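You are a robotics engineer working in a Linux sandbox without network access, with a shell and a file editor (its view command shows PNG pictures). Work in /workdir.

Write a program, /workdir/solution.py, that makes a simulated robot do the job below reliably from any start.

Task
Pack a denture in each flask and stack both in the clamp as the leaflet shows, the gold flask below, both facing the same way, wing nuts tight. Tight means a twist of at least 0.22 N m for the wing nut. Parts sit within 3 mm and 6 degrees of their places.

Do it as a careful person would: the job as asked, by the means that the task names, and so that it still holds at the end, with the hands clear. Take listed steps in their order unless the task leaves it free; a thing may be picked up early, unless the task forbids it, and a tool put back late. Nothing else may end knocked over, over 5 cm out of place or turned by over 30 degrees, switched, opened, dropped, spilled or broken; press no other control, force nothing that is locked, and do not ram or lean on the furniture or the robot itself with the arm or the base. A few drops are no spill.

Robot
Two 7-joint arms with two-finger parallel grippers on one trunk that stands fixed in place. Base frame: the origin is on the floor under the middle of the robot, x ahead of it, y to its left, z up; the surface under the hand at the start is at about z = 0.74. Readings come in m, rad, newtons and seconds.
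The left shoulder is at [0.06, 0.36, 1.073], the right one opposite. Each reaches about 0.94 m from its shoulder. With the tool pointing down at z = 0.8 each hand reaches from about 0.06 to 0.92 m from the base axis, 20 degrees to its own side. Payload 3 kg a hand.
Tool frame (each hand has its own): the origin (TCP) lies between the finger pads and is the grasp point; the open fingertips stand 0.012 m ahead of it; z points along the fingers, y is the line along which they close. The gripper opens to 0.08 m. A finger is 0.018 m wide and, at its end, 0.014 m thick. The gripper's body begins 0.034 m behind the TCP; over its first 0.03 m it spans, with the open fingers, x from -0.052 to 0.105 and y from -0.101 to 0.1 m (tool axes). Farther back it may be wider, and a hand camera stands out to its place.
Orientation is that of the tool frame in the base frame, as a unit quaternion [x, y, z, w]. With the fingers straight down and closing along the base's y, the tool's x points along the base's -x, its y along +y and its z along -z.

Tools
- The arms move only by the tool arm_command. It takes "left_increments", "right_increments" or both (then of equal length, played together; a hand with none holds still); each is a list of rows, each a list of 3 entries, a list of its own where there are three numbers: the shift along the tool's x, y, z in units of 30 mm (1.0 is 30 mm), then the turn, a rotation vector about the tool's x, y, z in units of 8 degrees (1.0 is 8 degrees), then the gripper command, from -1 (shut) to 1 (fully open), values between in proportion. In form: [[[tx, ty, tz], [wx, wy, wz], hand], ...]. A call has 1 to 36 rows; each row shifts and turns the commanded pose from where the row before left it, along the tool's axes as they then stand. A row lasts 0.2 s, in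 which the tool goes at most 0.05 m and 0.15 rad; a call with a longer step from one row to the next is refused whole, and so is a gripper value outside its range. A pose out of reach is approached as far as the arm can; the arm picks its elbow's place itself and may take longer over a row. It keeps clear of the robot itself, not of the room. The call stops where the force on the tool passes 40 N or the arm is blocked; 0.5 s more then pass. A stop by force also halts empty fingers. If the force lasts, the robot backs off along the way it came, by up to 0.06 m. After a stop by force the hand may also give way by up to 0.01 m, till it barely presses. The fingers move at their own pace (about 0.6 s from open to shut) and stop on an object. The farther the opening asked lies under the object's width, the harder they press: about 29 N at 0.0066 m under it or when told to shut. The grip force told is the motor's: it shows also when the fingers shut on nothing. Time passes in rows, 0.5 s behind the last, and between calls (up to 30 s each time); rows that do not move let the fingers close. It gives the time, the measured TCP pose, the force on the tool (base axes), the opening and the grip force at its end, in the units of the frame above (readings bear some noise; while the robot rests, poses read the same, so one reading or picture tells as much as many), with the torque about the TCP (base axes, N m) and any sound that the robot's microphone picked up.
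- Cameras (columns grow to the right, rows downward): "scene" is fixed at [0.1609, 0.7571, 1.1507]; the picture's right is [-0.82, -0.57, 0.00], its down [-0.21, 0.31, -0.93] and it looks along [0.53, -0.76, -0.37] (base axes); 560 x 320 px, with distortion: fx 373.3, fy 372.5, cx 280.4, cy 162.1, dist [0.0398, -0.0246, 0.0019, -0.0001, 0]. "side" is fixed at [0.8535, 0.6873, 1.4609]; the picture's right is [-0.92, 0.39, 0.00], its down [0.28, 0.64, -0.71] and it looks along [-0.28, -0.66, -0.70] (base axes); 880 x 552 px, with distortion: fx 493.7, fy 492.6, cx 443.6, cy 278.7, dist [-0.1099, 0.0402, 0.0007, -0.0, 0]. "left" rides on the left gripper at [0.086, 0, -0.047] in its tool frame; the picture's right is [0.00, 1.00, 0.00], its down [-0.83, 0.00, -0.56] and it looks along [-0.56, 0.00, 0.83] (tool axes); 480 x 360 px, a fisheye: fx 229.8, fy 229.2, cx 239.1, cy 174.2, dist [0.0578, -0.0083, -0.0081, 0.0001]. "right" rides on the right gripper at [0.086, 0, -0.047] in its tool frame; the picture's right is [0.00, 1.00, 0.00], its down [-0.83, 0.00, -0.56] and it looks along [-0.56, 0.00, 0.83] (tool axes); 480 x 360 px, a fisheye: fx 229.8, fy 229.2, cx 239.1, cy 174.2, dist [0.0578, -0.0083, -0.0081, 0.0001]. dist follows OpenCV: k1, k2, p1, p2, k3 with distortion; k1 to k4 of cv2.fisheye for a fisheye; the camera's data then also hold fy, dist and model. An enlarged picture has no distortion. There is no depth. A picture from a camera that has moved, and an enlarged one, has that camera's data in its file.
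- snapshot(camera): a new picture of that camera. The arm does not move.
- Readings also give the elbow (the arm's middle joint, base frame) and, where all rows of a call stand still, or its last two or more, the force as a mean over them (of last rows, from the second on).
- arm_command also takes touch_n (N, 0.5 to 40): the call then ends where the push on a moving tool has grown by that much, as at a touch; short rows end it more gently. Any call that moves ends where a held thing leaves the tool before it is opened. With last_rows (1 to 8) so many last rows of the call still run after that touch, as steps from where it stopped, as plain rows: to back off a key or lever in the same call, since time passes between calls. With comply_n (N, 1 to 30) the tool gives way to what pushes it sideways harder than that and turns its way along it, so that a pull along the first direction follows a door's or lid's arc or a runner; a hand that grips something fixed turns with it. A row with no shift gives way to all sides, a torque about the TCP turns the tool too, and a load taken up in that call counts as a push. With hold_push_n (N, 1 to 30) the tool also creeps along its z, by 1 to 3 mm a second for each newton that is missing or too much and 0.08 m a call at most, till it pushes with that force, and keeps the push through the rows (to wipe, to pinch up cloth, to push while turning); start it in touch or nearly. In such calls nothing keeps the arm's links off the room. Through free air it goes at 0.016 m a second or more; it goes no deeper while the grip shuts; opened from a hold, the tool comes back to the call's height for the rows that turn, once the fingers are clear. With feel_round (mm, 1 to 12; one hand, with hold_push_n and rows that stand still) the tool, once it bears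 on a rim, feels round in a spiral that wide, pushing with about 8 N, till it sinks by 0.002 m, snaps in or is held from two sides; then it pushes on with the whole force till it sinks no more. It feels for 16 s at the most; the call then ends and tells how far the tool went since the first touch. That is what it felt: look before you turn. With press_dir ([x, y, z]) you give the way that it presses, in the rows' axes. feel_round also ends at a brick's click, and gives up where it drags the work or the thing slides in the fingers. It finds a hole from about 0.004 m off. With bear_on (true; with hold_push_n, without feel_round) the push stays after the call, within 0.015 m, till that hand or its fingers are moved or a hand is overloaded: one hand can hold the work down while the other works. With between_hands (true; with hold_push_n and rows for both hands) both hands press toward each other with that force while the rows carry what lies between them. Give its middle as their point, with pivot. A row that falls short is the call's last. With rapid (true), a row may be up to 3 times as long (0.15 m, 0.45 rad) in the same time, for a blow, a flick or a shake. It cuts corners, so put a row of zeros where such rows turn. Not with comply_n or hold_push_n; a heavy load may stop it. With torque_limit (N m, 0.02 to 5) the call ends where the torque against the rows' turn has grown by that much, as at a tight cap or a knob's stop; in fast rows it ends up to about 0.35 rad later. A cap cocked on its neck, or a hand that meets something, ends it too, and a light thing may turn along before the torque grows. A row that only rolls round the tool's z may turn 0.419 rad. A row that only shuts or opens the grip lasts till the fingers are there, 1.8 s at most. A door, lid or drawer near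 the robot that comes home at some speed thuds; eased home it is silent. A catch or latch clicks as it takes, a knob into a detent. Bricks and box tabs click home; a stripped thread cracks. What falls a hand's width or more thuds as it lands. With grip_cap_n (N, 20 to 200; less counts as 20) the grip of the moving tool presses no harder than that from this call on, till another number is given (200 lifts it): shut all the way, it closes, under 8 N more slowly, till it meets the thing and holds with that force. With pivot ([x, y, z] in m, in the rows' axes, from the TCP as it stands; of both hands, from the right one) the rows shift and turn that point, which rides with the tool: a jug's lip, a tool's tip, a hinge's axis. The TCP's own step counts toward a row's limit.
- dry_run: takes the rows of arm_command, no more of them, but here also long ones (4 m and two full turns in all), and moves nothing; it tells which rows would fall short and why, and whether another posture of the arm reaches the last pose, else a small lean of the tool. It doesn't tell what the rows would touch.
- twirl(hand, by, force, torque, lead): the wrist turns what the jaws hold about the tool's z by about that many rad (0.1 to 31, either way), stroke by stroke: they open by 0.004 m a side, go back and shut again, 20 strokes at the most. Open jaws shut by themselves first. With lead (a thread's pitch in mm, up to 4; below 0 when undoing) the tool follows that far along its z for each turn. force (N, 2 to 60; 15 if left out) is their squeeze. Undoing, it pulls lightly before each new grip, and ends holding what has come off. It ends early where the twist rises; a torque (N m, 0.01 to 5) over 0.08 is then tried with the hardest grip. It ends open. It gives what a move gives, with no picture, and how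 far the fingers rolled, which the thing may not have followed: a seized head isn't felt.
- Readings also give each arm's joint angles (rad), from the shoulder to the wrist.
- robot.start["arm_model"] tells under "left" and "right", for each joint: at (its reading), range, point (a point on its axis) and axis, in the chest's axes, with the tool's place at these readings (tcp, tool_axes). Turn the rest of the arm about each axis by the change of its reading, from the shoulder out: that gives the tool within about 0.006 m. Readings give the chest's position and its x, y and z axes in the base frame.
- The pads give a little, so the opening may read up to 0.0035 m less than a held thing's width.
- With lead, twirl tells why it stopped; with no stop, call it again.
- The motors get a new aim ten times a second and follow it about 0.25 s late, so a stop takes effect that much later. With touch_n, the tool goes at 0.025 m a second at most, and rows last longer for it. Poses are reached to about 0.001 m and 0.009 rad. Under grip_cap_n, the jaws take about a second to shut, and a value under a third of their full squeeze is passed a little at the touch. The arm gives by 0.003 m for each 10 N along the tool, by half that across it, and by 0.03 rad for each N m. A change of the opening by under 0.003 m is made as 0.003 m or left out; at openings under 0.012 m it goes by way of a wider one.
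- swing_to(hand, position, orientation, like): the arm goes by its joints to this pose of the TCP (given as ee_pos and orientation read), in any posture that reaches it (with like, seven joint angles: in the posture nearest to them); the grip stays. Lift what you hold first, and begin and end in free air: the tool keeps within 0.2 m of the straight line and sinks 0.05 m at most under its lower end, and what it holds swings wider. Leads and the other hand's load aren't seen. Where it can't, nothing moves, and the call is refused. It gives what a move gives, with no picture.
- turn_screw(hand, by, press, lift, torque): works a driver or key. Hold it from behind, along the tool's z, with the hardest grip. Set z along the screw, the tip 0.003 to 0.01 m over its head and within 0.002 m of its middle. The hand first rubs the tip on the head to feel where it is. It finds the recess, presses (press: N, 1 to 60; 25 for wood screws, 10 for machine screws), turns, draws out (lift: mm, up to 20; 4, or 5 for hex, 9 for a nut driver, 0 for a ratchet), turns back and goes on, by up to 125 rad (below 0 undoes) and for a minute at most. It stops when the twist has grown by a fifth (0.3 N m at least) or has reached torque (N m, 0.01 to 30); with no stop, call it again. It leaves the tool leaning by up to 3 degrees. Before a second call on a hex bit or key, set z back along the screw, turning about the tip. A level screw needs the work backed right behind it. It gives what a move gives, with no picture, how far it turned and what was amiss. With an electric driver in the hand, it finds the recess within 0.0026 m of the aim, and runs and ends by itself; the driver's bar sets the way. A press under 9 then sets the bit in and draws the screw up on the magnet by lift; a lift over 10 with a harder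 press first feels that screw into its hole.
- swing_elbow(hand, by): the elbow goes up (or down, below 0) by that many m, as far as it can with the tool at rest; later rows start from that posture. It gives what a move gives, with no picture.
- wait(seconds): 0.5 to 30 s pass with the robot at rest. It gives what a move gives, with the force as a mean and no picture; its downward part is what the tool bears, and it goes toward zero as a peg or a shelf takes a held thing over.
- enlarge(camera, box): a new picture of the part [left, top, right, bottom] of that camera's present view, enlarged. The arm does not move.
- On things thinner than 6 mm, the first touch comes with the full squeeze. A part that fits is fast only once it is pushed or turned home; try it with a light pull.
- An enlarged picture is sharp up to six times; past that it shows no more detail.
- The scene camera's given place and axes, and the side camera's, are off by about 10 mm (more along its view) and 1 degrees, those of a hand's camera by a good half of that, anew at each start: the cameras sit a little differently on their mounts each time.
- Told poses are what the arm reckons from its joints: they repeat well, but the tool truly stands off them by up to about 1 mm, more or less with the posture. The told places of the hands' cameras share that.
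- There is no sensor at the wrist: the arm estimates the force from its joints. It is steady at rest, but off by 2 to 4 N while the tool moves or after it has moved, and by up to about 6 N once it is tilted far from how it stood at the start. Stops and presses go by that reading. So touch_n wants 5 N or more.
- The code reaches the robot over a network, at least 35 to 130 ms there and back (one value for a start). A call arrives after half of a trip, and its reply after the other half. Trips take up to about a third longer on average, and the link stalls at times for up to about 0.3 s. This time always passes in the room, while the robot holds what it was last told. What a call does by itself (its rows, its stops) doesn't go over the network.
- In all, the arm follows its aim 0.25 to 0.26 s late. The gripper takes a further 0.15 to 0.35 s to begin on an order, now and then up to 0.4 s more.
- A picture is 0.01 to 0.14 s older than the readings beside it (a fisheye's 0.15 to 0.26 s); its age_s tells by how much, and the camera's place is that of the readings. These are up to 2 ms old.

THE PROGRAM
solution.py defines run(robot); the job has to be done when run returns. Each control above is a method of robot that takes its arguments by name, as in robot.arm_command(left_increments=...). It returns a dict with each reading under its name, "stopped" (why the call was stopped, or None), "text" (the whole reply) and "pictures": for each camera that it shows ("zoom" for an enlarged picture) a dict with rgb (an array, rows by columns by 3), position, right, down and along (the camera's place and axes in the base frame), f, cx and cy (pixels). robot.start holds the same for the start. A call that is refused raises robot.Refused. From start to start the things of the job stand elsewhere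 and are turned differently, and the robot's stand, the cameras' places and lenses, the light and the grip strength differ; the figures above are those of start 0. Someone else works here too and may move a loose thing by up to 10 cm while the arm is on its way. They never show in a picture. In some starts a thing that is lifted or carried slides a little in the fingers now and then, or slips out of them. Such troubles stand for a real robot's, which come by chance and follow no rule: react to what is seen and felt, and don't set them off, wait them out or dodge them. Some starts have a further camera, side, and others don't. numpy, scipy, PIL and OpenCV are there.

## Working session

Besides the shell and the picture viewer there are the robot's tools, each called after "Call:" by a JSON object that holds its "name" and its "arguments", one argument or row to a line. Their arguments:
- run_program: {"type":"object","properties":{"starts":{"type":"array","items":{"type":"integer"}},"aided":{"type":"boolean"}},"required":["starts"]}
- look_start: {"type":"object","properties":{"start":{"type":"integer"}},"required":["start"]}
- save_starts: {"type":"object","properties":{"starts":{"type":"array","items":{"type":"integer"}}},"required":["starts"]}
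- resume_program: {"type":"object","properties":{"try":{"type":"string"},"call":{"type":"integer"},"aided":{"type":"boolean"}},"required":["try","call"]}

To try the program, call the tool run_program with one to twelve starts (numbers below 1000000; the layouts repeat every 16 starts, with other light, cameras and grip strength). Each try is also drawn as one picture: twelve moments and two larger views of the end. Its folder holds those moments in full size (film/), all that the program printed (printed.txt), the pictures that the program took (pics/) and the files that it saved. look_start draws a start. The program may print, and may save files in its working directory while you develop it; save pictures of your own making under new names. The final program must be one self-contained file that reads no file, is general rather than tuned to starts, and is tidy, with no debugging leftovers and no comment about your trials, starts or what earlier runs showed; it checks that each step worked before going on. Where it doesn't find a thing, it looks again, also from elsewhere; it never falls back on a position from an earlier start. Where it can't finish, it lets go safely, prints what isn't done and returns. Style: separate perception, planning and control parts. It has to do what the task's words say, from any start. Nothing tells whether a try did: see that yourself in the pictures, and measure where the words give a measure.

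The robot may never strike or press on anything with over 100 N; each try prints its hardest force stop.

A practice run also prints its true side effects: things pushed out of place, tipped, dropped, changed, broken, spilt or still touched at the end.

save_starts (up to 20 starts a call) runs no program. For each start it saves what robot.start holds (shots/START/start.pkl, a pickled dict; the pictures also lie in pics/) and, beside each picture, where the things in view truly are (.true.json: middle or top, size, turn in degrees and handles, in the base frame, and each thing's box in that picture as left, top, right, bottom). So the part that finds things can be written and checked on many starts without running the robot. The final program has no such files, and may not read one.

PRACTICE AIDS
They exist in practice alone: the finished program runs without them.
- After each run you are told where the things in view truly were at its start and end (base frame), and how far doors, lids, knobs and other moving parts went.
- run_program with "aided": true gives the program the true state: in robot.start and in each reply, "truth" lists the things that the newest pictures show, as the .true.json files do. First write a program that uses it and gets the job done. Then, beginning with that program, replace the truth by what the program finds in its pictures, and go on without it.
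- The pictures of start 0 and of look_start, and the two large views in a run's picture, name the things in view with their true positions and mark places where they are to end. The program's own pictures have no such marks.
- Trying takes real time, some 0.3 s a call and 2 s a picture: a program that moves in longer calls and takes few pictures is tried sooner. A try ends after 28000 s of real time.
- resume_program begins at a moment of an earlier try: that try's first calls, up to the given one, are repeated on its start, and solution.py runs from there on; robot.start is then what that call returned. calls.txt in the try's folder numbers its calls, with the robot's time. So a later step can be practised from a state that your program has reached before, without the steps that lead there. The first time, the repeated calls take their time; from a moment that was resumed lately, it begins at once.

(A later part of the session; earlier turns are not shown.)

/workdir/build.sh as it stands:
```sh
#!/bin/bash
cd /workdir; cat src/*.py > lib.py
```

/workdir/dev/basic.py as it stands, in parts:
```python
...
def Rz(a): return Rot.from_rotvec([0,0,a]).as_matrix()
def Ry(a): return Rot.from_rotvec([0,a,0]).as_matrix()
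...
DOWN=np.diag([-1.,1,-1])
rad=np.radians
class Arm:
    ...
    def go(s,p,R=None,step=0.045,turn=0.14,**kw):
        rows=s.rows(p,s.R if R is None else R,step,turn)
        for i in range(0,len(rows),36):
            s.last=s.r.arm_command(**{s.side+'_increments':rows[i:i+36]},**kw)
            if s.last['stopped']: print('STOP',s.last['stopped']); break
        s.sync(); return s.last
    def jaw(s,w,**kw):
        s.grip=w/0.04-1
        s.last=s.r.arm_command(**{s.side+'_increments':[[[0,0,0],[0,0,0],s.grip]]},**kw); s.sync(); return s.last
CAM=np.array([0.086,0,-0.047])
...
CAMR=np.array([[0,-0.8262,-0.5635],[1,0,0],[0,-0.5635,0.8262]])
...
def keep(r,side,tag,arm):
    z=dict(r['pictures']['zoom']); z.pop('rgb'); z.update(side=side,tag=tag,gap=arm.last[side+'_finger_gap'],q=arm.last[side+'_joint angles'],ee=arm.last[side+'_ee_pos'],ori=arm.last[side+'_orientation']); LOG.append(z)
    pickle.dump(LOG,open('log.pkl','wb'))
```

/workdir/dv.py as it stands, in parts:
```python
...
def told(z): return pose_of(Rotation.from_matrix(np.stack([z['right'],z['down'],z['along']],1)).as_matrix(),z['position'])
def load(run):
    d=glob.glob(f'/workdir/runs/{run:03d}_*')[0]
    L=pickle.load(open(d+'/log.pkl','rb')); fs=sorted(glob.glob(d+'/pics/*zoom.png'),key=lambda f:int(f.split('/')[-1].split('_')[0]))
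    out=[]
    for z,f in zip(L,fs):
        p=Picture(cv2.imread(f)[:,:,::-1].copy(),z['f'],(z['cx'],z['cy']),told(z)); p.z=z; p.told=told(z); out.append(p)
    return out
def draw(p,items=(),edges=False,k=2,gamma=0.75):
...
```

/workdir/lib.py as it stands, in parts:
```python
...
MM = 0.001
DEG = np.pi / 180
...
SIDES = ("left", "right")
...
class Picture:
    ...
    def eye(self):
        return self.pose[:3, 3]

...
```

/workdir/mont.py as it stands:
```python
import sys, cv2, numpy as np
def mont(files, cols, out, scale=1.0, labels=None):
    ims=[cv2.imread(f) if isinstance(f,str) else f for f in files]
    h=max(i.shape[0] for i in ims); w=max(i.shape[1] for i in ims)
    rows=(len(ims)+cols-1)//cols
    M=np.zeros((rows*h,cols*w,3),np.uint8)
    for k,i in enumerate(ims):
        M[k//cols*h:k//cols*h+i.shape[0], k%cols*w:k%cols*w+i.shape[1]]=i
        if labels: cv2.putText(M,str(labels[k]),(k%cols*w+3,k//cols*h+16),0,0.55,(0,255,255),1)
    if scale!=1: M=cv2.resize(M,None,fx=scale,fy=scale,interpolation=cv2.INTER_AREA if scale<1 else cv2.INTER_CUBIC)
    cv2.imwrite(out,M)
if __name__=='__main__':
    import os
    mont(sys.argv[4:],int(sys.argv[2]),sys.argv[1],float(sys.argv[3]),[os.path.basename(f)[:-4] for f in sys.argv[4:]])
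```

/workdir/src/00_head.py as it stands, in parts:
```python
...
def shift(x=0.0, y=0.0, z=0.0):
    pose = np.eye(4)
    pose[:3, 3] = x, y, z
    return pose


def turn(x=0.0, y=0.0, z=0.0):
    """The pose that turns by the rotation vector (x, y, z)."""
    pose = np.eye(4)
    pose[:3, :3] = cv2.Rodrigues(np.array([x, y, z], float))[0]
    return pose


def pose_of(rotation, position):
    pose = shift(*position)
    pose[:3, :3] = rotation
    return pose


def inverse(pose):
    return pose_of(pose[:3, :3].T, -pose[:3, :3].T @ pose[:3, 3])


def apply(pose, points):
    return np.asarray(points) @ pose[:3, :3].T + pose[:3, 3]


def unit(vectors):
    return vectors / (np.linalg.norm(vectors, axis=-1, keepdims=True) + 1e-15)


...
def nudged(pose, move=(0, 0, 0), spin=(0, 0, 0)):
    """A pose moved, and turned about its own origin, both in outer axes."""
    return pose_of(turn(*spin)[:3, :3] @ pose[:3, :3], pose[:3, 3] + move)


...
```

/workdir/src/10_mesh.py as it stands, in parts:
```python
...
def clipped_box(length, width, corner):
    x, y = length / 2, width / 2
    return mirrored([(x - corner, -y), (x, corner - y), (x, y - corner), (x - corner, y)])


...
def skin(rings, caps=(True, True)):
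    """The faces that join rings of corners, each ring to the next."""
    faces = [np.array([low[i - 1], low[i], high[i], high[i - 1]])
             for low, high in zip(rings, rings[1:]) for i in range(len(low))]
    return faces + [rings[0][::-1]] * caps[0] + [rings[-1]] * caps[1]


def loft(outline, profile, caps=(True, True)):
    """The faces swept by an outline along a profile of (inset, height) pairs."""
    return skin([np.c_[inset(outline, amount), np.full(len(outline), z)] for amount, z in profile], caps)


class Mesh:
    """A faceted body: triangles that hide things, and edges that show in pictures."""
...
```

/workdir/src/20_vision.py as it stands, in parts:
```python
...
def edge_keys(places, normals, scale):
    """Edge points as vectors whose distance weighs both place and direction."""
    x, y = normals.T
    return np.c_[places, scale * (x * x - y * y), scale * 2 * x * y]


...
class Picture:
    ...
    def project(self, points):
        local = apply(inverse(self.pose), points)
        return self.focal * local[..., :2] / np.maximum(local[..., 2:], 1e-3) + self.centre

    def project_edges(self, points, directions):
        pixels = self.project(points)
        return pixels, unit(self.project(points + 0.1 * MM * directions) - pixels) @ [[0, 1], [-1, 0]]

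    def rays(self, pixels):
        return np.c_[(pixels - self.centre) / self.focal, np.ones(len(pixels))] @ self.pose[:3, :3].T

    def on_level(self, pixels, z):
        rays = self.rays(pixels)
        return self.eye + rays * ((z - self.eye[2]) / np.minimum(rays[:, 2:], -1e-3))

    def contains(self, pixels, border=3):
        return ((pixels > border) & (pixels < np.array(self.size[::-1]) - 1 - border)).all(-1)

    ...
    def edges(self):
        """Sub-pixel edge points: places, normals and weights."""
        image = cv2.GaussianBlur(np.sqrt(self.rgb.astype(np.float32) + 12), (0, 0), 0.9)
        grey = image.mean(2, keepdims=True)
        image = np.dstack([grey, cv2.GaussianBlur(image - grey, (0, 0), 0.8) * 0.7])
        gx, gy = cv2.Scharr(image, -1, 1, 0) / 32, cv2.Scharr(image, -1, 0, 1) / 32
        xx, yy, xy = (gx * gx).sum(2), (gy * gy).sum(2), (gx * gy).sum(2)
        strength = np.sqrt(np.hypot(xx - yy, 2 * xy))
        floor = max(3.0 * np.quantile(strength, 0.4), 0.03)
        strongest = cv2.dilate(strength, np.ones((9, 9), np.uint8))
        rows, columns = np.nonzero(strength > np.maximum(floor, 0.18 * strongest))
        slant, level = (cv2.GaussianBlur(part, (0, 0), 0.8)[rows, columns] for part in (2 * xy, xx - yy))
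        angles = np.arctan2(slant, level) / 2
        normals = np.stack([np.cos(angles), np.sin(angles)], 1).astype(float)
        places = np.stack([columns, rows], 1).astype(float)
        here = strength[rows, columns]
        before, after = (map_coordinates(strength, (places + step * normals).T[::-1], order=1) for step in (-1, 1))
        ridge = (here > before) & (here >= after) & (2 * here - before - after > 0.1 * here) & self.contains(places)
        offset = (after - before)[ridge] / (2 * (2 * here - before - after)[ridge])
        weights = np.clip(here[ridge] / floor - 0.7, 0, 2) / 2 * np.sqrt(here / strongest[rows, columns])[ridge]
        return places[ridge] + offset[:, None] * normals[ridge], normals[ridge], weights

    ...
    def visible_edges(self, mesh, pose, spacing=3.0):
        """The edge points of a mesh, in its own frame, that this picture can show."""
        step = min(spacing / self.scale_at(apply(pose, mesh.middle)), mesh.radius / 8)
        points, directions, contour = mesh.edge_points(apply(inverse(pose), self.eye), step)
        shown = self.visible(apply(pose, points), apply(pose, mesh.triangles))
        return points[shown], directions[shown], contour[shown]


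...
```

View /workdir/tmp/a.png

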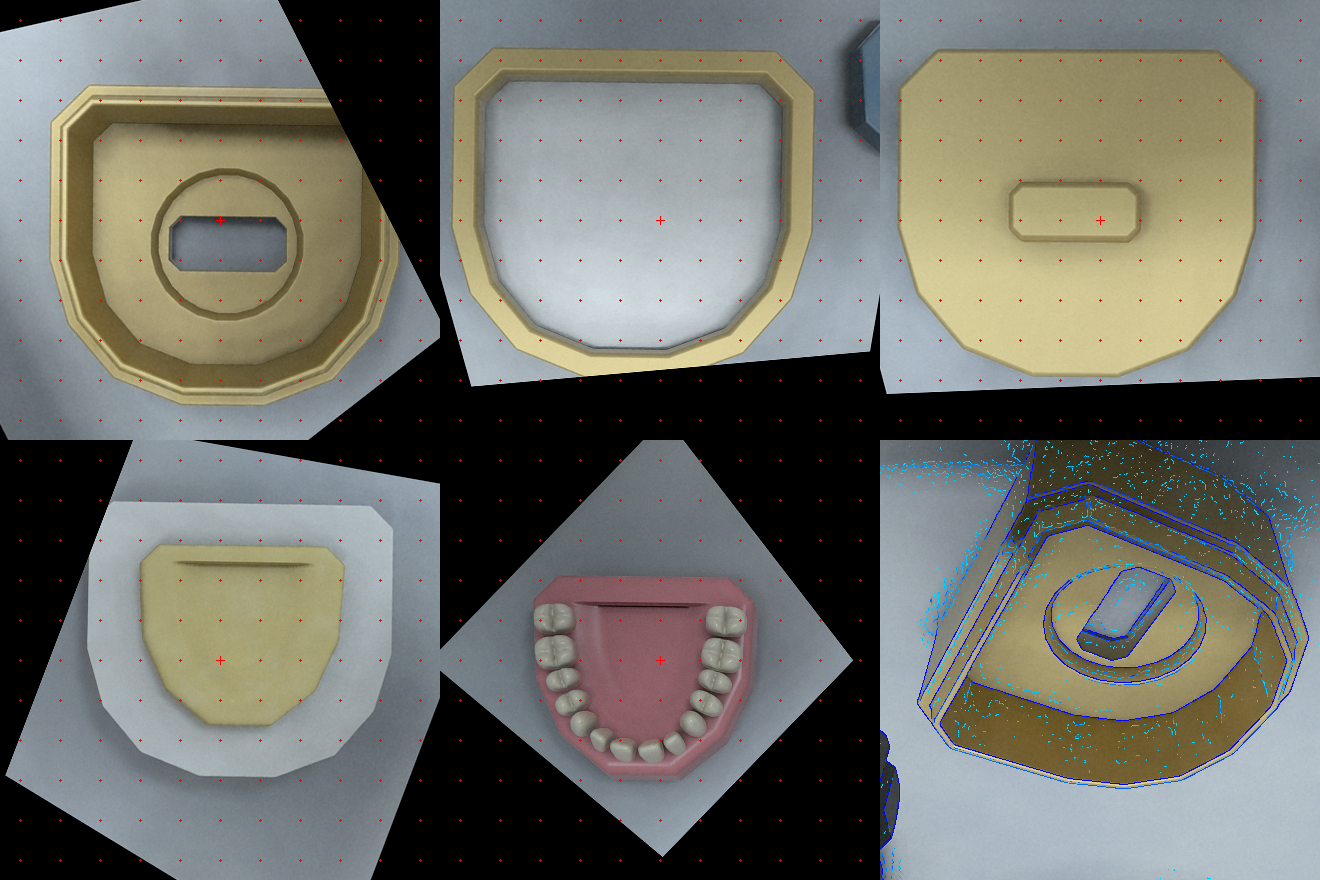

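```bash
cd /workdir; cat dev/basic.py > solution.py; cat >> solution.py <<'E'
def run(robot):
    A={s:Arm(robot,s) for s in ('left','right')}
    for s,g in (('left',1),('right',-1)):
        A[s].go([0.45,g*0.36,1.05],DOWN)
    for s,g in (('left',1),('right',-1)):
        a=A[s]
        a.go([0.38,g*0.3,1.05],Ry(rad(45))@DOWN); a.go(a.p)
        for w in (0.08,0.05,0.02,0.0):
            a.jaw(w); a.go(a.p)
            c=(w/2+0.014)*2350
            for u in ((239-c,239+c) if w>0 else (239,)):
                keep(robot.enlarge(camera=s,box=[u-50,232,u+50,332]),s,'finger',a)
        a.jaw(0.08)
        tgt=np.array([0.68,g*0.22,0.75])
        for psi,tilt,h in ((0,0,0.3),(0,-15,0.25),(0,25,0.33),(-50,0,0.3),(-100,0,0.3),(-150,0,0.3),(-180,15,0.3),(-140,35,0.33),(-90,30,0.33),(-80,-15,0.28),(-40,20,0.35),(40,0,0.3),(80,0,0.3),(70,25,0.33),(30,-12,0.3)):
            R=Rz(rad(g*psi))@Ry(rad(tilt))@DOWN
            d=R@(CAMR@[0,-0.3,1]); eye=tgt-d*h/(-d[2]); p=eye-R@CAM; p[2]=max(p[2],1.0)
            a.go(p,R); a.go(a.p)
            if 'reach' in a.last['text']: print(psi,tilt,'reach')
            keep(robot.enlarge(camera=s,box=[140,15,340,215]),s,'view',a)
        a.go([0.45,g*0.36,1.05],DOWN)
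E
```

```text
(no output)
```

Call:
{"name": "run_program", "arguments": {
  "starts": [0,2]
}}

```text
start 0: the program ran to its end; ended at 114 s after 130 calls; force stops 0; side effects: none; picture: runs/007_start0/film.png
truly, at the start (base frame, m): flask clamp middle [0.586, 0.057, 0.843], turned 84.0 degrees; gold flask bottom middle [0.439, 0.233, 0.756], turned 153.0 degrees; knock-out disc middle [0.812, 0.337, 0.747], turned 4.0 degrees; plaster mould middle [0.502, 0.373, 0.754], turned 21.0 degrees; upper denture middle [0.774, 0.228, 0.748], turned -136.0 degrees; gold flask top middle [0.657, 0.233, 0.758], turned -95.0 degrees; gold flask lid middle [0.688, 0.35, 0.749], turned -92.0 degrees; silver flask bottom middle [0.442, -0.052, 0.756], turned -81.0 degrees; knock-out disc middle [0.76, -0.261, 0.747], turned -63.0 degrees; plaster mould middle [0.478, -0.219, 0.754], turned -45.0 degrees; upper denture middle [0.78, -0.113, 0.748], turned -83.0 degrees; silver flask top middle [0.689, -0.121, 0.758], turned -85.0 degrees; silver flask lid middle [0.649, -0.299, 0.749], turned 94.0 degrees; pressure bar middle [0.689, 0.084, 0.746], turned -91.0 degrees; red spring middle [0.775, 0.136, 0.761], turned -177.0 degrees; thick washer middle [0.735, 0.051, 0.743], turned -135.0 degrees
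truly, at the end (base frame, m): flask clamp middle [0.586, 0.057, 0.843], turned 84.0 degrees; gold flask bottom middle [0.439, 0.233, 0.756], turned 153.0 degrees; knock-out disc middle [0.812, 0.337, 0.747], turned 4.0 degrees; plaster mould middle [0.502, 0.373, 0.754], turned 21.0 degrees; upper denture middle [0.774, 0.228, 0.748], turned -136.0 degrees; gold flask top middle [0.657, 0.233, 0.758], turned -95.0 degrees; gold flask lid middle [0.688, 0.35, 0.749], turned -92.0 degrees; silver flask bottom middle [0.442, -0.052, 0.756], turned -81.0 degrees; knock-out disc middle [0.76, -0.261, 0.747], turned -63.0 degrees; plaster mould middle [0.478, -0.219, 0.754], turned -45.0 degrees; upper denture middle [0.78, -0.113, 0.748], turned -83.0 degrees; silver flask top middle [0.689, -0.121, 0.758], turned -85.0 degrees; silver flask lid middle [0.649, -0.299, 0.749], turned 94.0 degrees; pressure bar middle [0.689, 0.084, 0.746], turned -91.0 degrees; red spring middle [0.775, 0.136, 0.761], turned -177.0 degrees; thick washer middle [0.735, 0.051, 0.743], turned -135.0 degrees

start 2: the program ran to its end; ended at 126 s after 130 calls; force stops 0; side effects: none; picture: runs/007_start2/film.png
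truly, at the start (base frame, m): flask clamp middle [0.494, 0.014, 0.843], turned 171.0 degrees; gold flask bottom middle [0.449, 0.182, 0.756], turned -87.0 degrees; knock-out disc middle [0.77, 0.287, 0.747], turned -113.0 degrees; plaster mould middle [0.45, 0.402, 0.754], turned -39.0 degrees; upper denture middle [0.768, 0.211, 0.748], turned 1.0 degrees; gold flask top middle [0.6, 0.239, 0.758], turned -93.0 degrees; gold flask lid middle [0.676, 0.361, 0.749], turned -85.0 degrees; silver flask bottom middle [0.422, -0.127, 0.756], turned -46.0 degrees; knock-out disc middle [0.588, -0.144, 0.747], turned 178.0 degrees; plaster mould middle [0.552, -0.251, 0.754], turned -112.0 degrees; upper denture middle [0.77, -0.112, 0.748], turned -101.0 degrees; silver flask top middle [0.675, -0.093, 0.758], turned -98.0 degrees; silver flask lid middle [0.757, -0.311, 0.749], turned 159.0 degrees; pressure bar middle [0.697, 0.065, 0.746], turned -90.0 degrees; red spring middle [0.784, 0.342, 0.751], turned -9.0 degrees; thick washer middle [0.748, 0.277, 0.747], turned 169.0 degrees
truly, at the end (base frame, m): flask clamp middle [0.494, 0.014, 0.843], turned 171.0 degrees; gold flask bottom middle [0.449, 0.182, 0.756], turned -87.0 degrees; knock-out disc middle [0.77, 0.287, 0.747], turned -113.0 degrees; plaster mould middle [0.45, 0.402, 0.754], turned -39.0 degrees; upper denture middle [0.768, 0.211, 0.748], turned 1.0 degrees; gold flask top middle [0.6, 0.239, 0.758], turned -93.0 degrees; gold flask lid middle [0.676, 0.361, 0.749], turned -85.0 degrees; silver flask bottom middle [0.422, -0.127, 0.756], turned -46.0 degrees; knock-out disc middle [0.588, -0.144, 0.747], turned 178.0 degrees; plaster mould middle [0.552, -0.251, 0.754], turned -112.0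 degrees; upper denture middle [0.77, -0.112, 0.748], turned -101.0 degrees; silver flask top middle [0.675, -0.093, 0.758], turned -98.0 degrees; silver flask lid middle [0.757, -0.311, 0.749], turned 159.0 degrees; pressure bar middle [0.697, 0.065, 0.746], turned -90.0 degrees; red spring middle [0.784, 0.342, 0.751], turned -9.0 degrees; thick washer middle [0.748, 0.277, 0.747], turned 169.0 degrees
```

```bash
cd /workdir; ls runs; python3 - <<'E'
from dv import *
P=load(7)
F=[p for p in P if p.z['tag']=='finger']
print([(p.z['gap'],p.focal) for p in F[:7]])
ims=[draw(p,k=2,gamma=0.5) for p in (F[0],F[4])]
for im in ims:
    for a in range(0,960,100):
        for b in range(0,960,100): cv2.drawMarker(im,(a,b),(0,0,255),cv2.MARKER_CROSS,5)
mont(ims,2,'tmp/a.png')
E
```

```text
002_start0
003_start0
004_start0
005_start7
006_start0
007_start0
007_start2
[(0.08, 608.4), (0.08, 609.2), (0.0499, 723.6), (0.0499, 724.1), (0.0199, 792.8), (0.0199, 793.5), (0.0, 867.3)]
```

View /workdir/tmp/a.png

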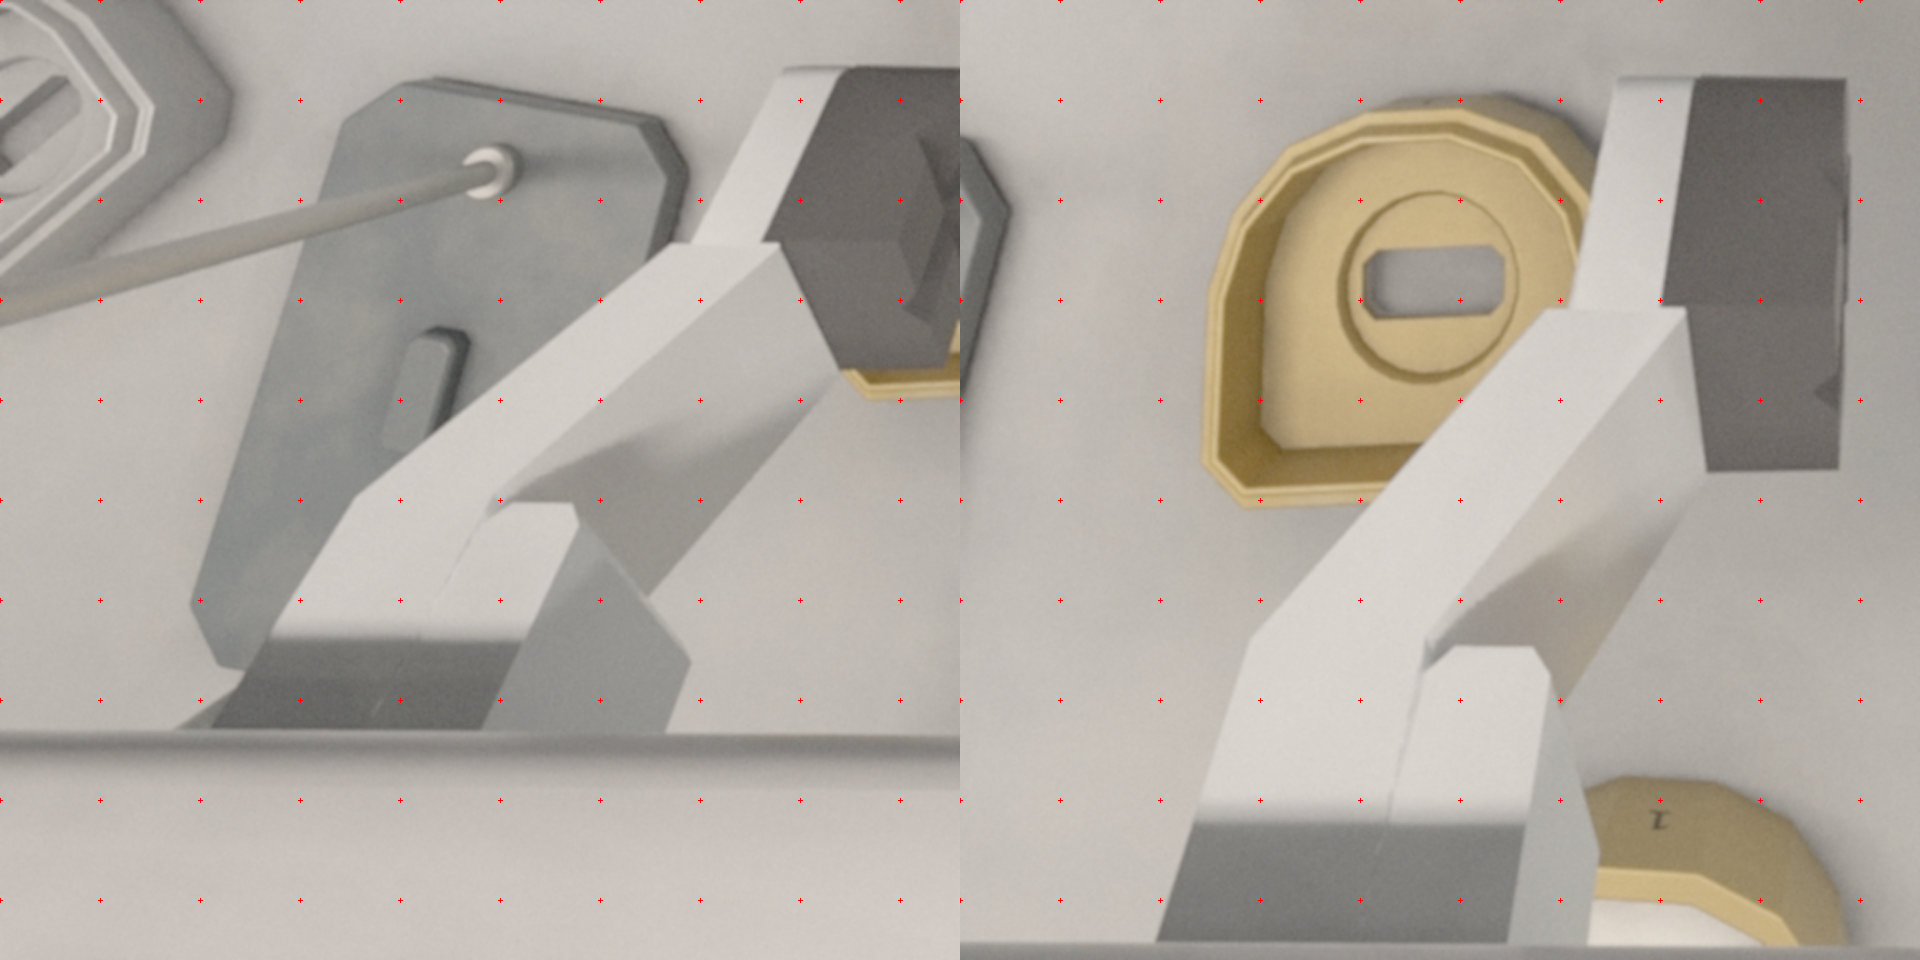

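```bash
cd /workdir; python3 - <<'E'
import re
s=open('dv.py').read()
s=s.replace("def load(run):\n    d=glob.glob(f'/workdir/runs/{run:03d}_*')[0]","def load(run,start='*'):\n    d=glob.glob(f'/workdir/runs/{run:03d}_start{start}')[0]")
open('dv.py','w').write(s)
s=open('src/20_vision.py').read()
s=s.replace("np.sqrt(self.rgb.astype(np.float32) + 12)","np.sqrt(self.rgb.astype(np.float32) + 80)").replace("0.4), 0.03)","0.4), 0.025)")
open('src/20_vision.py','w').write(s)
E
./build.sh
cat > ba.py <<'E'
from dv import *
from scipy.optimize import least_squares
def ee(p): return pose_of(Rotation.from_quat(p.z['ori']).as_matrix(),p.z['ee'])
def vec(x): return shift(*(x[:3]*MM))@turn(*(x[3:6]*DEG))
def unvec(T): return np.r_[T[:3,3]/MM,Rotation.from_matrix(T[:3,:3]).as_rotvec()/DEG]
def ba(V):
    sift=cv2.SIFT_create(contrastThreshold=0.02)
    K=[]
    for p in V:
        # features on the picture warped to the table plane
        n=900;res=0.5*MM; c=p.on_level(np.array([[240.,240]]),0.75)[0]
        g=(np.arange(n)-n/2)*res; X,Y=np.meshgrid(g,-g)
        uv=p.project(np.dstack([X+c[0],Y+c[1],0*X+0.75])).astype(np.float32)
        im=cv2.remap(cv2.cvtColor(p.rgb,cv2.COLOR_RGB2GRAY),uv[...,0],uv[...,1],cv2.INTER_CUBIC,borderMode=cv2.BORDER_REPLICATE)
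        k,d=sift.detectAndCompute(im,p.contains(uv,8).astype(np.uint8))
        ok=np.array([a.size<9 for a in k]); xy=np.array([a.pt for a in k])[ok]-0.25
        K.append((p.project(np.c_[c[0]+(xy[:,0]-n/2)*res,c[1]-(xy[:,1]-n/2)*res,np.full(len(xy),.75)]),d[ok]))
    I=[];J=[];A=[];B=[]
    bf=cv2.BFMatcher()
    for i in range(len(V)):
        for j in range(i):
            for m,n in bf.knnMatch(K[i][1],K[j][1],k=2):
                if m.distance<0.6*n.distance:
                    I.append(i);J.append(j);A.append(np.r_[(K[i][0][m.queryIdx]-V[i].centre)/V[i].focal,1]);B.append(np.r_[(K[j][0][m.trainIdx]-V[j].centre)/V[j].focal,1])
    I,J,A,B=map(np.array,(I,J,A,B))
    def res(x,per=False):
        P=np.array([(nudged(p.told,x[7+3*k:10+3*k]*MM) if per else p.told)@vec(x) for k,p in enumerate(V)])
        s=np.array([1+x[6]/100,1+x[6]/100,1])
        a=np.einsum('nij,nj->ni',P[I,:3,:3],A*s);b=np.einsum('nij,nj->ni',P[J,:3,:3],B*s)
        r=(unit(np.cross(a,b))*(P[I,:3,3]-P[J,:3,3])).sum(1)/MM
        return np.r_[r,x[7:]*0.5] if per else r
    x=np.zeros(7)
    for f in (3,1,0.3): x=least_squares(res,x,loss='cauchy',f_scale=f).x
    r=res(x); print(len(r),'x',x,'med',np.median(abs(r)))
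    x2=least_squares(lambda x:res(x,True),np.r_[x,np.zeros(3*len(V))],loss='cauchy',f_scale=0.3).x
    print('   per-view',x2[:7],np.median(abs(res(x2,True))),x2[7:].reshape(-1,3).std(0))
    x3=least_squares(lambda x:res(np.r_[x,0]),x[:6],loss='cauchy',f_scale=0.3).x; print('   f fixed',x3,np.median(abs(res(np.r_[x3,0]))))
    return vec(x3)
if __name__=='__main__':
    out={}
    for st in (0,2):
        P=load(7,st)
        for side in SIDES:
            V=[p for p in P if p.z['tag']=='view' and p.z['side']==side]
            M=np.array([unvec(inverse(ee(p))@p.told) for p in P if p.z['side']==side])
            print(st,side,'mount',M.mean(0),M.std(0))
            out[st,side]=(vec(M.mean(0)),ba(V))
    pickle.dump(out,open('tmp/cal.pkl','wb'))
E
python3 ba.py
```

```text
0 left mount [ 85.276   0.35  -47.616 -26.82  -26.859  87.1  ] [0.806 0.775 0.565 0.067 0.114 0.044]
2191 x [  -0.972  -95.83   324.423   13.234   -2.342  -12.01  -106.196] med 1.2737587872753733
   per-view [  -0.232  -88.969  302.411   16.287   -0.618  -20.697 -100.003] 0.00036558278524938774 [3.624 1.012 0.082]
   f fixed [  0.007 -90.369 304.26    4.203  -1.441  -7.54 ] 3.210906544223249
0 right mount [ 85.031  -0.06  -46.452 -26.818 -26.822  87.107] [0.713 0.51  0.482 0.092 0.061 0.043]
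1565 x [  -0.305  -95.351  317.227   11.196    4.331  -31.278 -106.567] med 0.8897781348927754
   per-view [  -0.766  -99.423  333.908   14.683    6.148  -51.278 -100.003] 0.000599044761125258 [3.557 0.709 0.062]
   f fixed [  0.606 -93.183 305.38   12.744  -5.51  -16.539] 2.8809916035329914
2 left mount [ 85.198  -0.368 -47.508 -26.792 -26.766  87.066] [0.68  1.038 0.495 0.078 0.067 0.041]
1624 x [-5.911  0.707 -5.572 -0.066  0.211 -0.295 -0.079] med 0.31818091890538636
   per-view [  -0.594  -95.652  319.491   17.422    0.818  -11.655 -100.004] 0.0005284038405854491 [3.359 0.911 2.226]
   f fixed [-5.92   0.696 -5.472 -0.074  0.213 -0.297] 0.31619233506008454
2 right mount [ 85.197  -0.498 -46.359 -26.784 -26.782  87.044] [0.884 0.513 0.497 0.067 0.061 0.033]
1562 x [-2.875 -0.505 10.693 -0.216  0.645 -0.992 -0.392] med 0.4616533946952889
   per-view [   0.056  -93.221  311.798   14.398   -3.384   10.606 -100.   ] 0.0006609518254010321 [3.788 0.597 0.087]
   f fixed [-2.938 -0.087 11.138 -0.181  0.658 -1.001] 0.45287781171865493
```

```bash
cd /workdir; python3 - <<'E'
from ba import *
for st in (0,2):
    P=load(7,st)
    for side in SIDES:
        V=[p for p in P if p.z['tag']=='view' and p.z['side']==side]
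        A=np.vstack([np.c_[ee(p)[:3,:3],np.eye(3)] for p in V]); b=np.concatenate([p.told[:3,3]-ee(p)[:3,3] for p in V])/MM
        x=np.linalg.lstsq(A,b,rcond=None)[0]; print(st,side,x,(A@x-b).std())
        if st==0 and side=='left':
            for p in V: print((p.told[:3,3]-apply(ee(p),[0.086,0,-0.047]))/MM,unvec(inverse(ee(p))@p.told),p.z['q'])
E
```

```text
0 left [ 85.755   0.068 -47.615   1.42    0.294  -0.291] 0.1362329790071574
[1.8   0.206 0.2  ] [ 84.2     0.206 -47.201 -26.86  -26.843  87.042] [0.155, 0.3, 0.079, 1.85, -0.026, 0.993, 0.244]
[1.514 0.342 0.37 ] [ 84.442   0.343 -46.972 -26.793 -26.849  86.994] [0.183, 0.061, 0.072, 2.267, -0.133, 0.571, 0.36]
[1.792 0.325 0.081] [ 84.344   0.327 -47.69  -26.831 -26.888  87.096] [0.152, 1.037, 0.072, 0.588, 0.009, 1.861, 0.199]
[1.781 0.309 0.361] [ 85.09    1.56  -47.369 -26.866 -26.772  87.144] [0.031, 0.311, 0.199, 1.84, -0.072, 1.004, -0.611]
[1.388 0.183 0.232] [ 86.424   1.334 -47.234 -26.851 -26.767  87.07 ] [-0.065, 0.342, 0.302, 1.806, -0.117, 1.012, -1.464]
[ 0.984 -0.005  0.489] [ 86.849   0.498 -47.488 -26.69  -26.689  87.106] [-0.161, 0.374, 0.417, 1.78, -0.173, 1.023, -2.295]
[1.066 0.363 0.27 ] [ 87.099  -0.364 -46.981 -26.873 -26.673  87.039] [-0.232, 0.089, 0.485, 2.246, -0.206, 0.572, -2.733]
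[ 1.267 -0.102 -0.09 ] [ 86.69    0.886 -46.398 -26.751 -26.672  87.094] [0.024, 0.079, 0.534, 2.241, -0.894, 0.831, -1.269]
[ 1.412 -0.406  0.471] [ 85.882   1.409 -47.619 -26.844 -26.666  87.067] [0.236, 0.672, 0.422, 1.325, -0.679, 1.557, -0.812]
[1.52  0.133 0.253] [ 85.803   1.52  -47.203 -26.858 -26.817  87.18 ] [-0.485, 0.255, 0.552, 1.983, 0.161, 0.883, -1.445]
[1.85  0.196 0.019] [ 84.801   1.346 -47.462 -26.836 -26.907  87.068] [0.182, 0.918, 0.3, 0.764, -0.349, 1.82, -0.323]
[1.391 0.335 0.38 ] [ 84.723  -0.644 -47.382 -26.711 -26.902  87.105] [0.035, 0.316, 0.218, 1.834, -0.077, 1.0, 0.984]
[1.239 0.542 0.29 ] [ 85.246  -1.122 -47.289 -26.672 -26.78   87.123] [0.12, 0.328, 0.127, 1.81, -0.045, 1.005, 1.658]
[1.752 0.946 0.365] [ 84.809  -1.328 -47.957 -26.788 -26.817  87.136] [-0.182, 0.492, 0.173, 1.571, 0.342, 1.264, 1.068]
[1.399 0.432 0.335] [ 84.534  -0.326 -47.033 -26.703 -27.019  87.028] [0.105, 0.096, 0.246, 2.122, -0.26, 0.812, 1.04]
0 right [ 85.766   0.001 -47.289   0.825   0.107  -1.183] 0.18672745206865793
2 left [ 85.764  -0.022 -47.359   1.117  -0.987  -0.145] 0.16401612311310002
2 right [ 85.824  -0.049 -47.408   0.611  -0.775  -1.38 ] 0.14811229954382701
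```

```bash
cd /workdir
python3 - <<'E'
s=open('ba.py').read()
s=s.replace("        r=(unit(np.cross(a,b))*(P[I,:3,3]-P[J,:3,3])).sum(1)/MM\n","        a=unit(a);b=unit(b);t=P[I,:3,3]-P[J,:3,3]\n        r=(np.cross(a,b)*t).sum(1)/np.sqrt((np.cross(a,t)**2).sum(1)+(np.cross(b,t)**2).sum(1))*450/s[0]\n")
s=s.replace("x[7:]*0.5]","x[7:]*1.5]")
open('ba.py','w').write(s)
E
python3 ba.py
```

```text
0 left mount [ 85.276   0.35  -47.616 -26.82  -26.859  87.1  ] [0.806 0.775 0.565 0.067 0.114 0.044]
2191 x [-9.121  0.509 -3.837  0.102  0.968 -0.155 -0.831] med 0.4490848862155491
   per-view [-9.38   1.009 -1.14   0.165  1.071 -0.327  0.029] 0.3323641719212094 [0.168 0.15  0.1  ]
   f fixed [-9.362  1.755 -4.409  0.15   1.02  -0.215] 0.44712698713186216
0 right mount [ 85.031  -0.06  -46.452 -26.818 -26.822  87.107] [0.713 0.51  0.482 0.092 0.061 0.043]
1565 x [-1.335 -2.049 -1.516 -0.203  0.519 -0.827 -0.302] med 0.3160817993257294
   per-view [-1.353 -0.415 -5.38  -0.156  0.531 -0.868 -0.081] 0.20791975855064376 [0.121 0.112 0.25 ]
   f fixed [-1.269 -1.597 -1.855 -0.189  0.5   -0.801] 0.3126847250347384
2 left mount [ 85.198  -0.368 -47.508 -26.792 -26.766  87.066] [0.68  1.038 0.495 0.078 0.067 0.041]
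1624 x [-5.969  1.258 -7.601 -0.08   0.244 -0.387 -0.055] med 0.28329200088746287
   per-view [-5.859  0.991 -6.555 -0.087  0.196 -0.312  0.023] 0.21922454984189965 [0.119 0.126 0.09 ]
   f fixed [-5.971  1.231 -7.511 -0.087  0.243 -0.385] 0.28249032367020366
2 right mount [ 85.197  -0.498 -46.359 -26.784 -26.782  87.044] [0.884 0.513 0.497 0.067 0.061 0.033]
1562 x [-2.903  0.438  8.266 -0.204  0.645 -0.992 -0.262] med 0.4207113976138972
   per-view [-2.335  1.435  8.117 -0.046  0.278 -0.252 -0.315] 0.25114045204073776 [0.239 0.293 0.166]
   f fixed [-2.94   0.758  8.47  -0.179  0.652 -0.994] 0.41984309756234767
```

```bash
cd /workdir; cat >> dv.py <<'E'
def vec(x): return shift(*(np.array(x[:3])*MM))@turn(*(np.array(x[3:6])*DEG))
def unvec(T): return np.r_[T[:3,3]/MM,Rotation.from_matrix(T[:3,:3]).as_rotvec()/DEG]
MOUNT0=vec([85.8,0,-47.4,-26.81,-26.81,87.08])
E
python3 - <<'E'
from dv import *
P=load(7,2); F=[p for p in P if p.z['tag']=='finger']
X=MOUNT0@vec([-5.9,1.1,-7,-0.087,0.22,-0.35])
pts=dict(A=((783,70),(658,78)),B=((845,70),(735,78)),C=((692,242),(611,308)),D=((761,240),(702,305)),E=((673,243),(585,310)),F=((779,243),(726,308)),G=((840,370),(746,471)),H=((355,497),(291,638)),J=((513,503),(495,646)),K=((572,504),(573,647)),L=((580,526),(591,676)),M=((691,661),(639,851)),N=((893,240),(885,305)),O=((945,368),(879,469)),P=((485,515),(463,645)))
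for k,v in pts.items():
    A=np.zeros((3,3));b=np.zeros(3)
    for p,u in zip((F[0],F[4]),v):
        p.pose=shift(y=p.z['gap']/2)@X; r=unit(p.rays(np.array([u])/2-.25)[0]); Q=np.eye(3)-np.outer(r,r); A+=Q;b+=Q@p.eye
    print(k,np.linalg.solve(A,b)/MM)
E
```

```text
A [  8.282 -14.317  10.493]
B [ 7.702 -9.639 10.985]
C [  8.57 -14.39  -4.76]
D [ 8.883 -9.451 -4.768]
E [  8.324 -15.832  -4.712]
F [ 8.801 -8.148 -4.911]
G [-8.933 -8.345 -4.644]
H [ 10.331 -25.339 -21.672]
J [  9.917 -16.293 -21.793]
K [ 10.032 -12.78  -21.875]
L [  9.872 -11.789 -22.95 ]
M [-10.54  -11.879 -22.942]
N [10.506  0.486 -5.721]
O [-9.475 -0.353 -4.203]
P [  9.709 -17.75  -22.006]
```

```bash
cd /workdir; cat > opt.py <<'E'
from dv import *
class Params:
    def __init__(s): s.v={}; s.p={}; s.s={}; s.used=set()
    def __call__(s,name,val=0.0,sig=1.0):
        if name not in s.v: s.v[name]=float(val); s.p[name]=float(val); s.s[name]=sig
        s.used.add(name); return s.v[name]
    def pose(s,name,sig=(5,5,5,2,2,2),init=(0,)*6): return vec([s(f'{name}.{i}',init[i],sig[i]) if sig[i] else init[i] for i in range(6)])
    def arr(s,name,vals,sig=1.0):
        a=np.array(vals,float); return np.array([s(f'{name}.{i}',v,sig) for i,v in enumerate(a.ravel())]).reshape(a.shape)
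    def show(s,skip=()):
        g={}
        for k,v in s.v.items(): g.setdefault(k.split('.')[0],[]).append(round(float(v),2))
        print('; '.join(f'{k}={v if len(v)>1 else v[0]}' for k,v in g.items() if not k.startswith(skip)))
def optimise(P,obs,reaches=(6,4,3,2,1.5),its=3):
    # obs: (picture, builder(P)->faces, poses(P)->(camera pose, mesh pose))
    for reach in reaches:
        M={}
        for b in {o[1] for o in obs}:
            P.used=set(); m=Mesh(b(P)); D={}
            for k in list(P.used):
                P.v[k]+=0.01; D[k]=(Mesh(b(P)).ends-m.ends)/0.01; P.v[k]-=0.01
            M[b]=(m,D,{k:P.v[k] for k in D})
        S=[]
        for pic,b,f in obs:
            m=M[b][0]; pic.pose,pose=f(P); pts,dirs,_=pic.visible_edges(m,pose)
            sp=m.ends[:,1]-m.ends[:,0]; t=np.clip(((pts[:,None]-m.ends[:,0])*sp).sum(2)/(sp*sp).sum(1),0,1)
            e=np.linalg.norm(m.ends[:,0]+t[...,None]*sp-pts[:,None],axis=2).argmin(1); S.append((e,t[np.arange(len(e)),e][:,None],pts,dirs))
        for it in range(its):
            names=list(P.v); ix={k:i for i,k in enumerate(names)}
            H=np.diag([1/P.s[k]**2 for k in names]); g=H@np.array([P.p[k]-P.v[k] for k in names]); tot=[]
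            for (pic,b,f),(e,t,pts,dirs) in zip(obs,S):
                if len(pts)<5: continue
                m,D,v0=M[b]; dp={k:d[e,0]*(1-t)+d[e,1]*t for k,d in D.items()}
                pts=pts+sum(dp[k]*(P.v[k]-v0[k]) for k in D)
                P.used=set(); pic.pose,pose=f(P); used=list(P.used); cam=pic.pose
                px,nr=pic.project_edges(apply(pose,pts),dirs@pose[:3,:3].T)
                pl,sn,w=pic.edges
                d,j=cKDTree(edge_keys(px,nr,reach+2)).query(edge_keys(pl,sn,reach+2),distance_upper_bound=np.hypot(reach,2)); ok=np.isfinite(d); j=j[ok]
                r=((pl[ok]-px[j])*nr[j]).sum(1); w=w[ok]*np.maximum(1-(r/reach)**2,0)**2*0.1
                cols={}
                for k in D: cols[k]=((pic.project(apply(pose,pts+0.01*dp[k]))-px)*nr).sum(1)/0.01
                for k in used:
                    P.v[k]+=0.01; pic.pose,q=f(P); cols[k]=cols.get(k,0)+((pic.project(apply(q,pts))-px)*nr).sum(1)/0.01; P.v[k]-=0.01
                pic.pose=cam
                J=np.array(list(cols.values())).T[j]; ii=[ix[k] for k in cols]
                H[np.ix_(ii,ii)]+=(J.T*w)@J; g[ii]+=(J.T*w)@r; tot.append(((w*r*r).sum(),w.sum()))
            st=np.linalg.solve(H,g)
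            for k,d in zip(names,st): P.v[k]+=d
    tot=np.array(tot); print('rms px',np.sqrt(tot[:,0].sum()/tot[:,1].sum()))
def overlay(P,o,k=1,**kw):
    pic,b,f=o; pic.pose,pose=f(P); return draw(pic,[(Mesh(b(P)),pose)],k=k,**kw)
E
cat > fitfinger.py <<'E'
from opt import *
def section(x,y0,y1,z): return np.array([(x,y0,z),(x,y1,z),(-x,y1,z),(-x,y0,z)])
def finger(P):
    w=P('w',8.75); z0=P('z0',-4.8,0.01); zt=P('zt',11.5); yp=P('yp',9.5); yo=P('yo',14.3); yi=P('yi',0.3); z1=P('z1',-21.8); w1=P('w1',10.3)
    f=skin([section(w,yi,yp,z0),section(w,yi,P('ypt',9.5),zt)])
    f+=skin([section(w,yp+.01,yo,z0),section(w,P('ypt')+.01,P('yot',14.3),zt)])
    f+=skin([section(w1,P('a0',17.7),P('a1',25.3),-36),section(w1,P('a0'),P('a1'),z1),section(w,P('b0',8.2),P('b1',15.8),z0-.01)])
    f+=skin([section(w1,P('c0',11.8),P('a0')-.01,-36),section(w1,P('c0'),P('a0')-.01,P('z2',-23)),section(w1,P('c1',12.8),P('c2',16.3),z1)])
    return f
def body(P): return loft(clipped_box(2*P('bx',19,.01),200,1),[(0,-40),(0,P('bz',-34))])
if __name__=='__main__':
    P=Params(); obs=[]; fm=Mesh(finger(P)); cal=pickle.load(open('tmp/cal.pkl','rb'))
    blk=Mesh(body(P)).triangles+[0,0,0.001]
    for st in (0,2):
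        for p in load(7,st):
            if p.z['tag']!='finger' or p.z['gap']<0.01: continue
            n=f"X{st}{p.z['side']}"; init=unvec(cal[st,p.z['side']][1]); P.pose(n,init=init)
            a=np.pi*(p.centre[0]>240); p.blockers=blk
            obs.append((p,finger,lambda P,n=n,a=a,g=p.z['gap']:(MOUNT0@P.pose(n),turn(z=a)@shift(y=g/2))))
    for k in P.s:
        if k[0]!='X': P.s[k]*=0.02
    optimise(P,obs,(30,20,12))
    for k in P.s:
        if k[0]!='X': P.s[k]*=50
    optimise(P,obs,(8,5,3,2)); P.show()
    mont([overlay(P,obs[i]) for i in (0,3,4,7,8,23)],3,'tmp/a.png')
    pickle.dump(P,open('tmp/finger.pkl','wb'))
E
time python3 fitfinger.py
```

```text
rms px 1.619341241240694
rms px 0.5072013636020913
w=8.66; z0=-4.8; zt=10.69; yp=9.48; yo=14.44; yi=0.0; z1=-21.84; w1=10.42; ypt=9.47; yot=14.3; a0=17.5; a1=25.3; b0=8.18; b1=15.67; c0=11.56; z2=-23.1; c1=12.9; c2=15.87; bx=19.0; bz=-34.0; X0left=[-9.23, 0.45, -1.18, 0.02, 0.92, -0.03]; X0right=[-1.82, -1.33, -3.85, -0.34, 0.52, -0.69]; X2left=[-6.02, 0.76, -7.19, -0.12, 0.29, -0.58]; X2right=[-2.53, 1.55, 6.25, -0.27, 0.09, 0.2]
real	0m4.674s
user	0m8.074s
sys	0m0.124s
```

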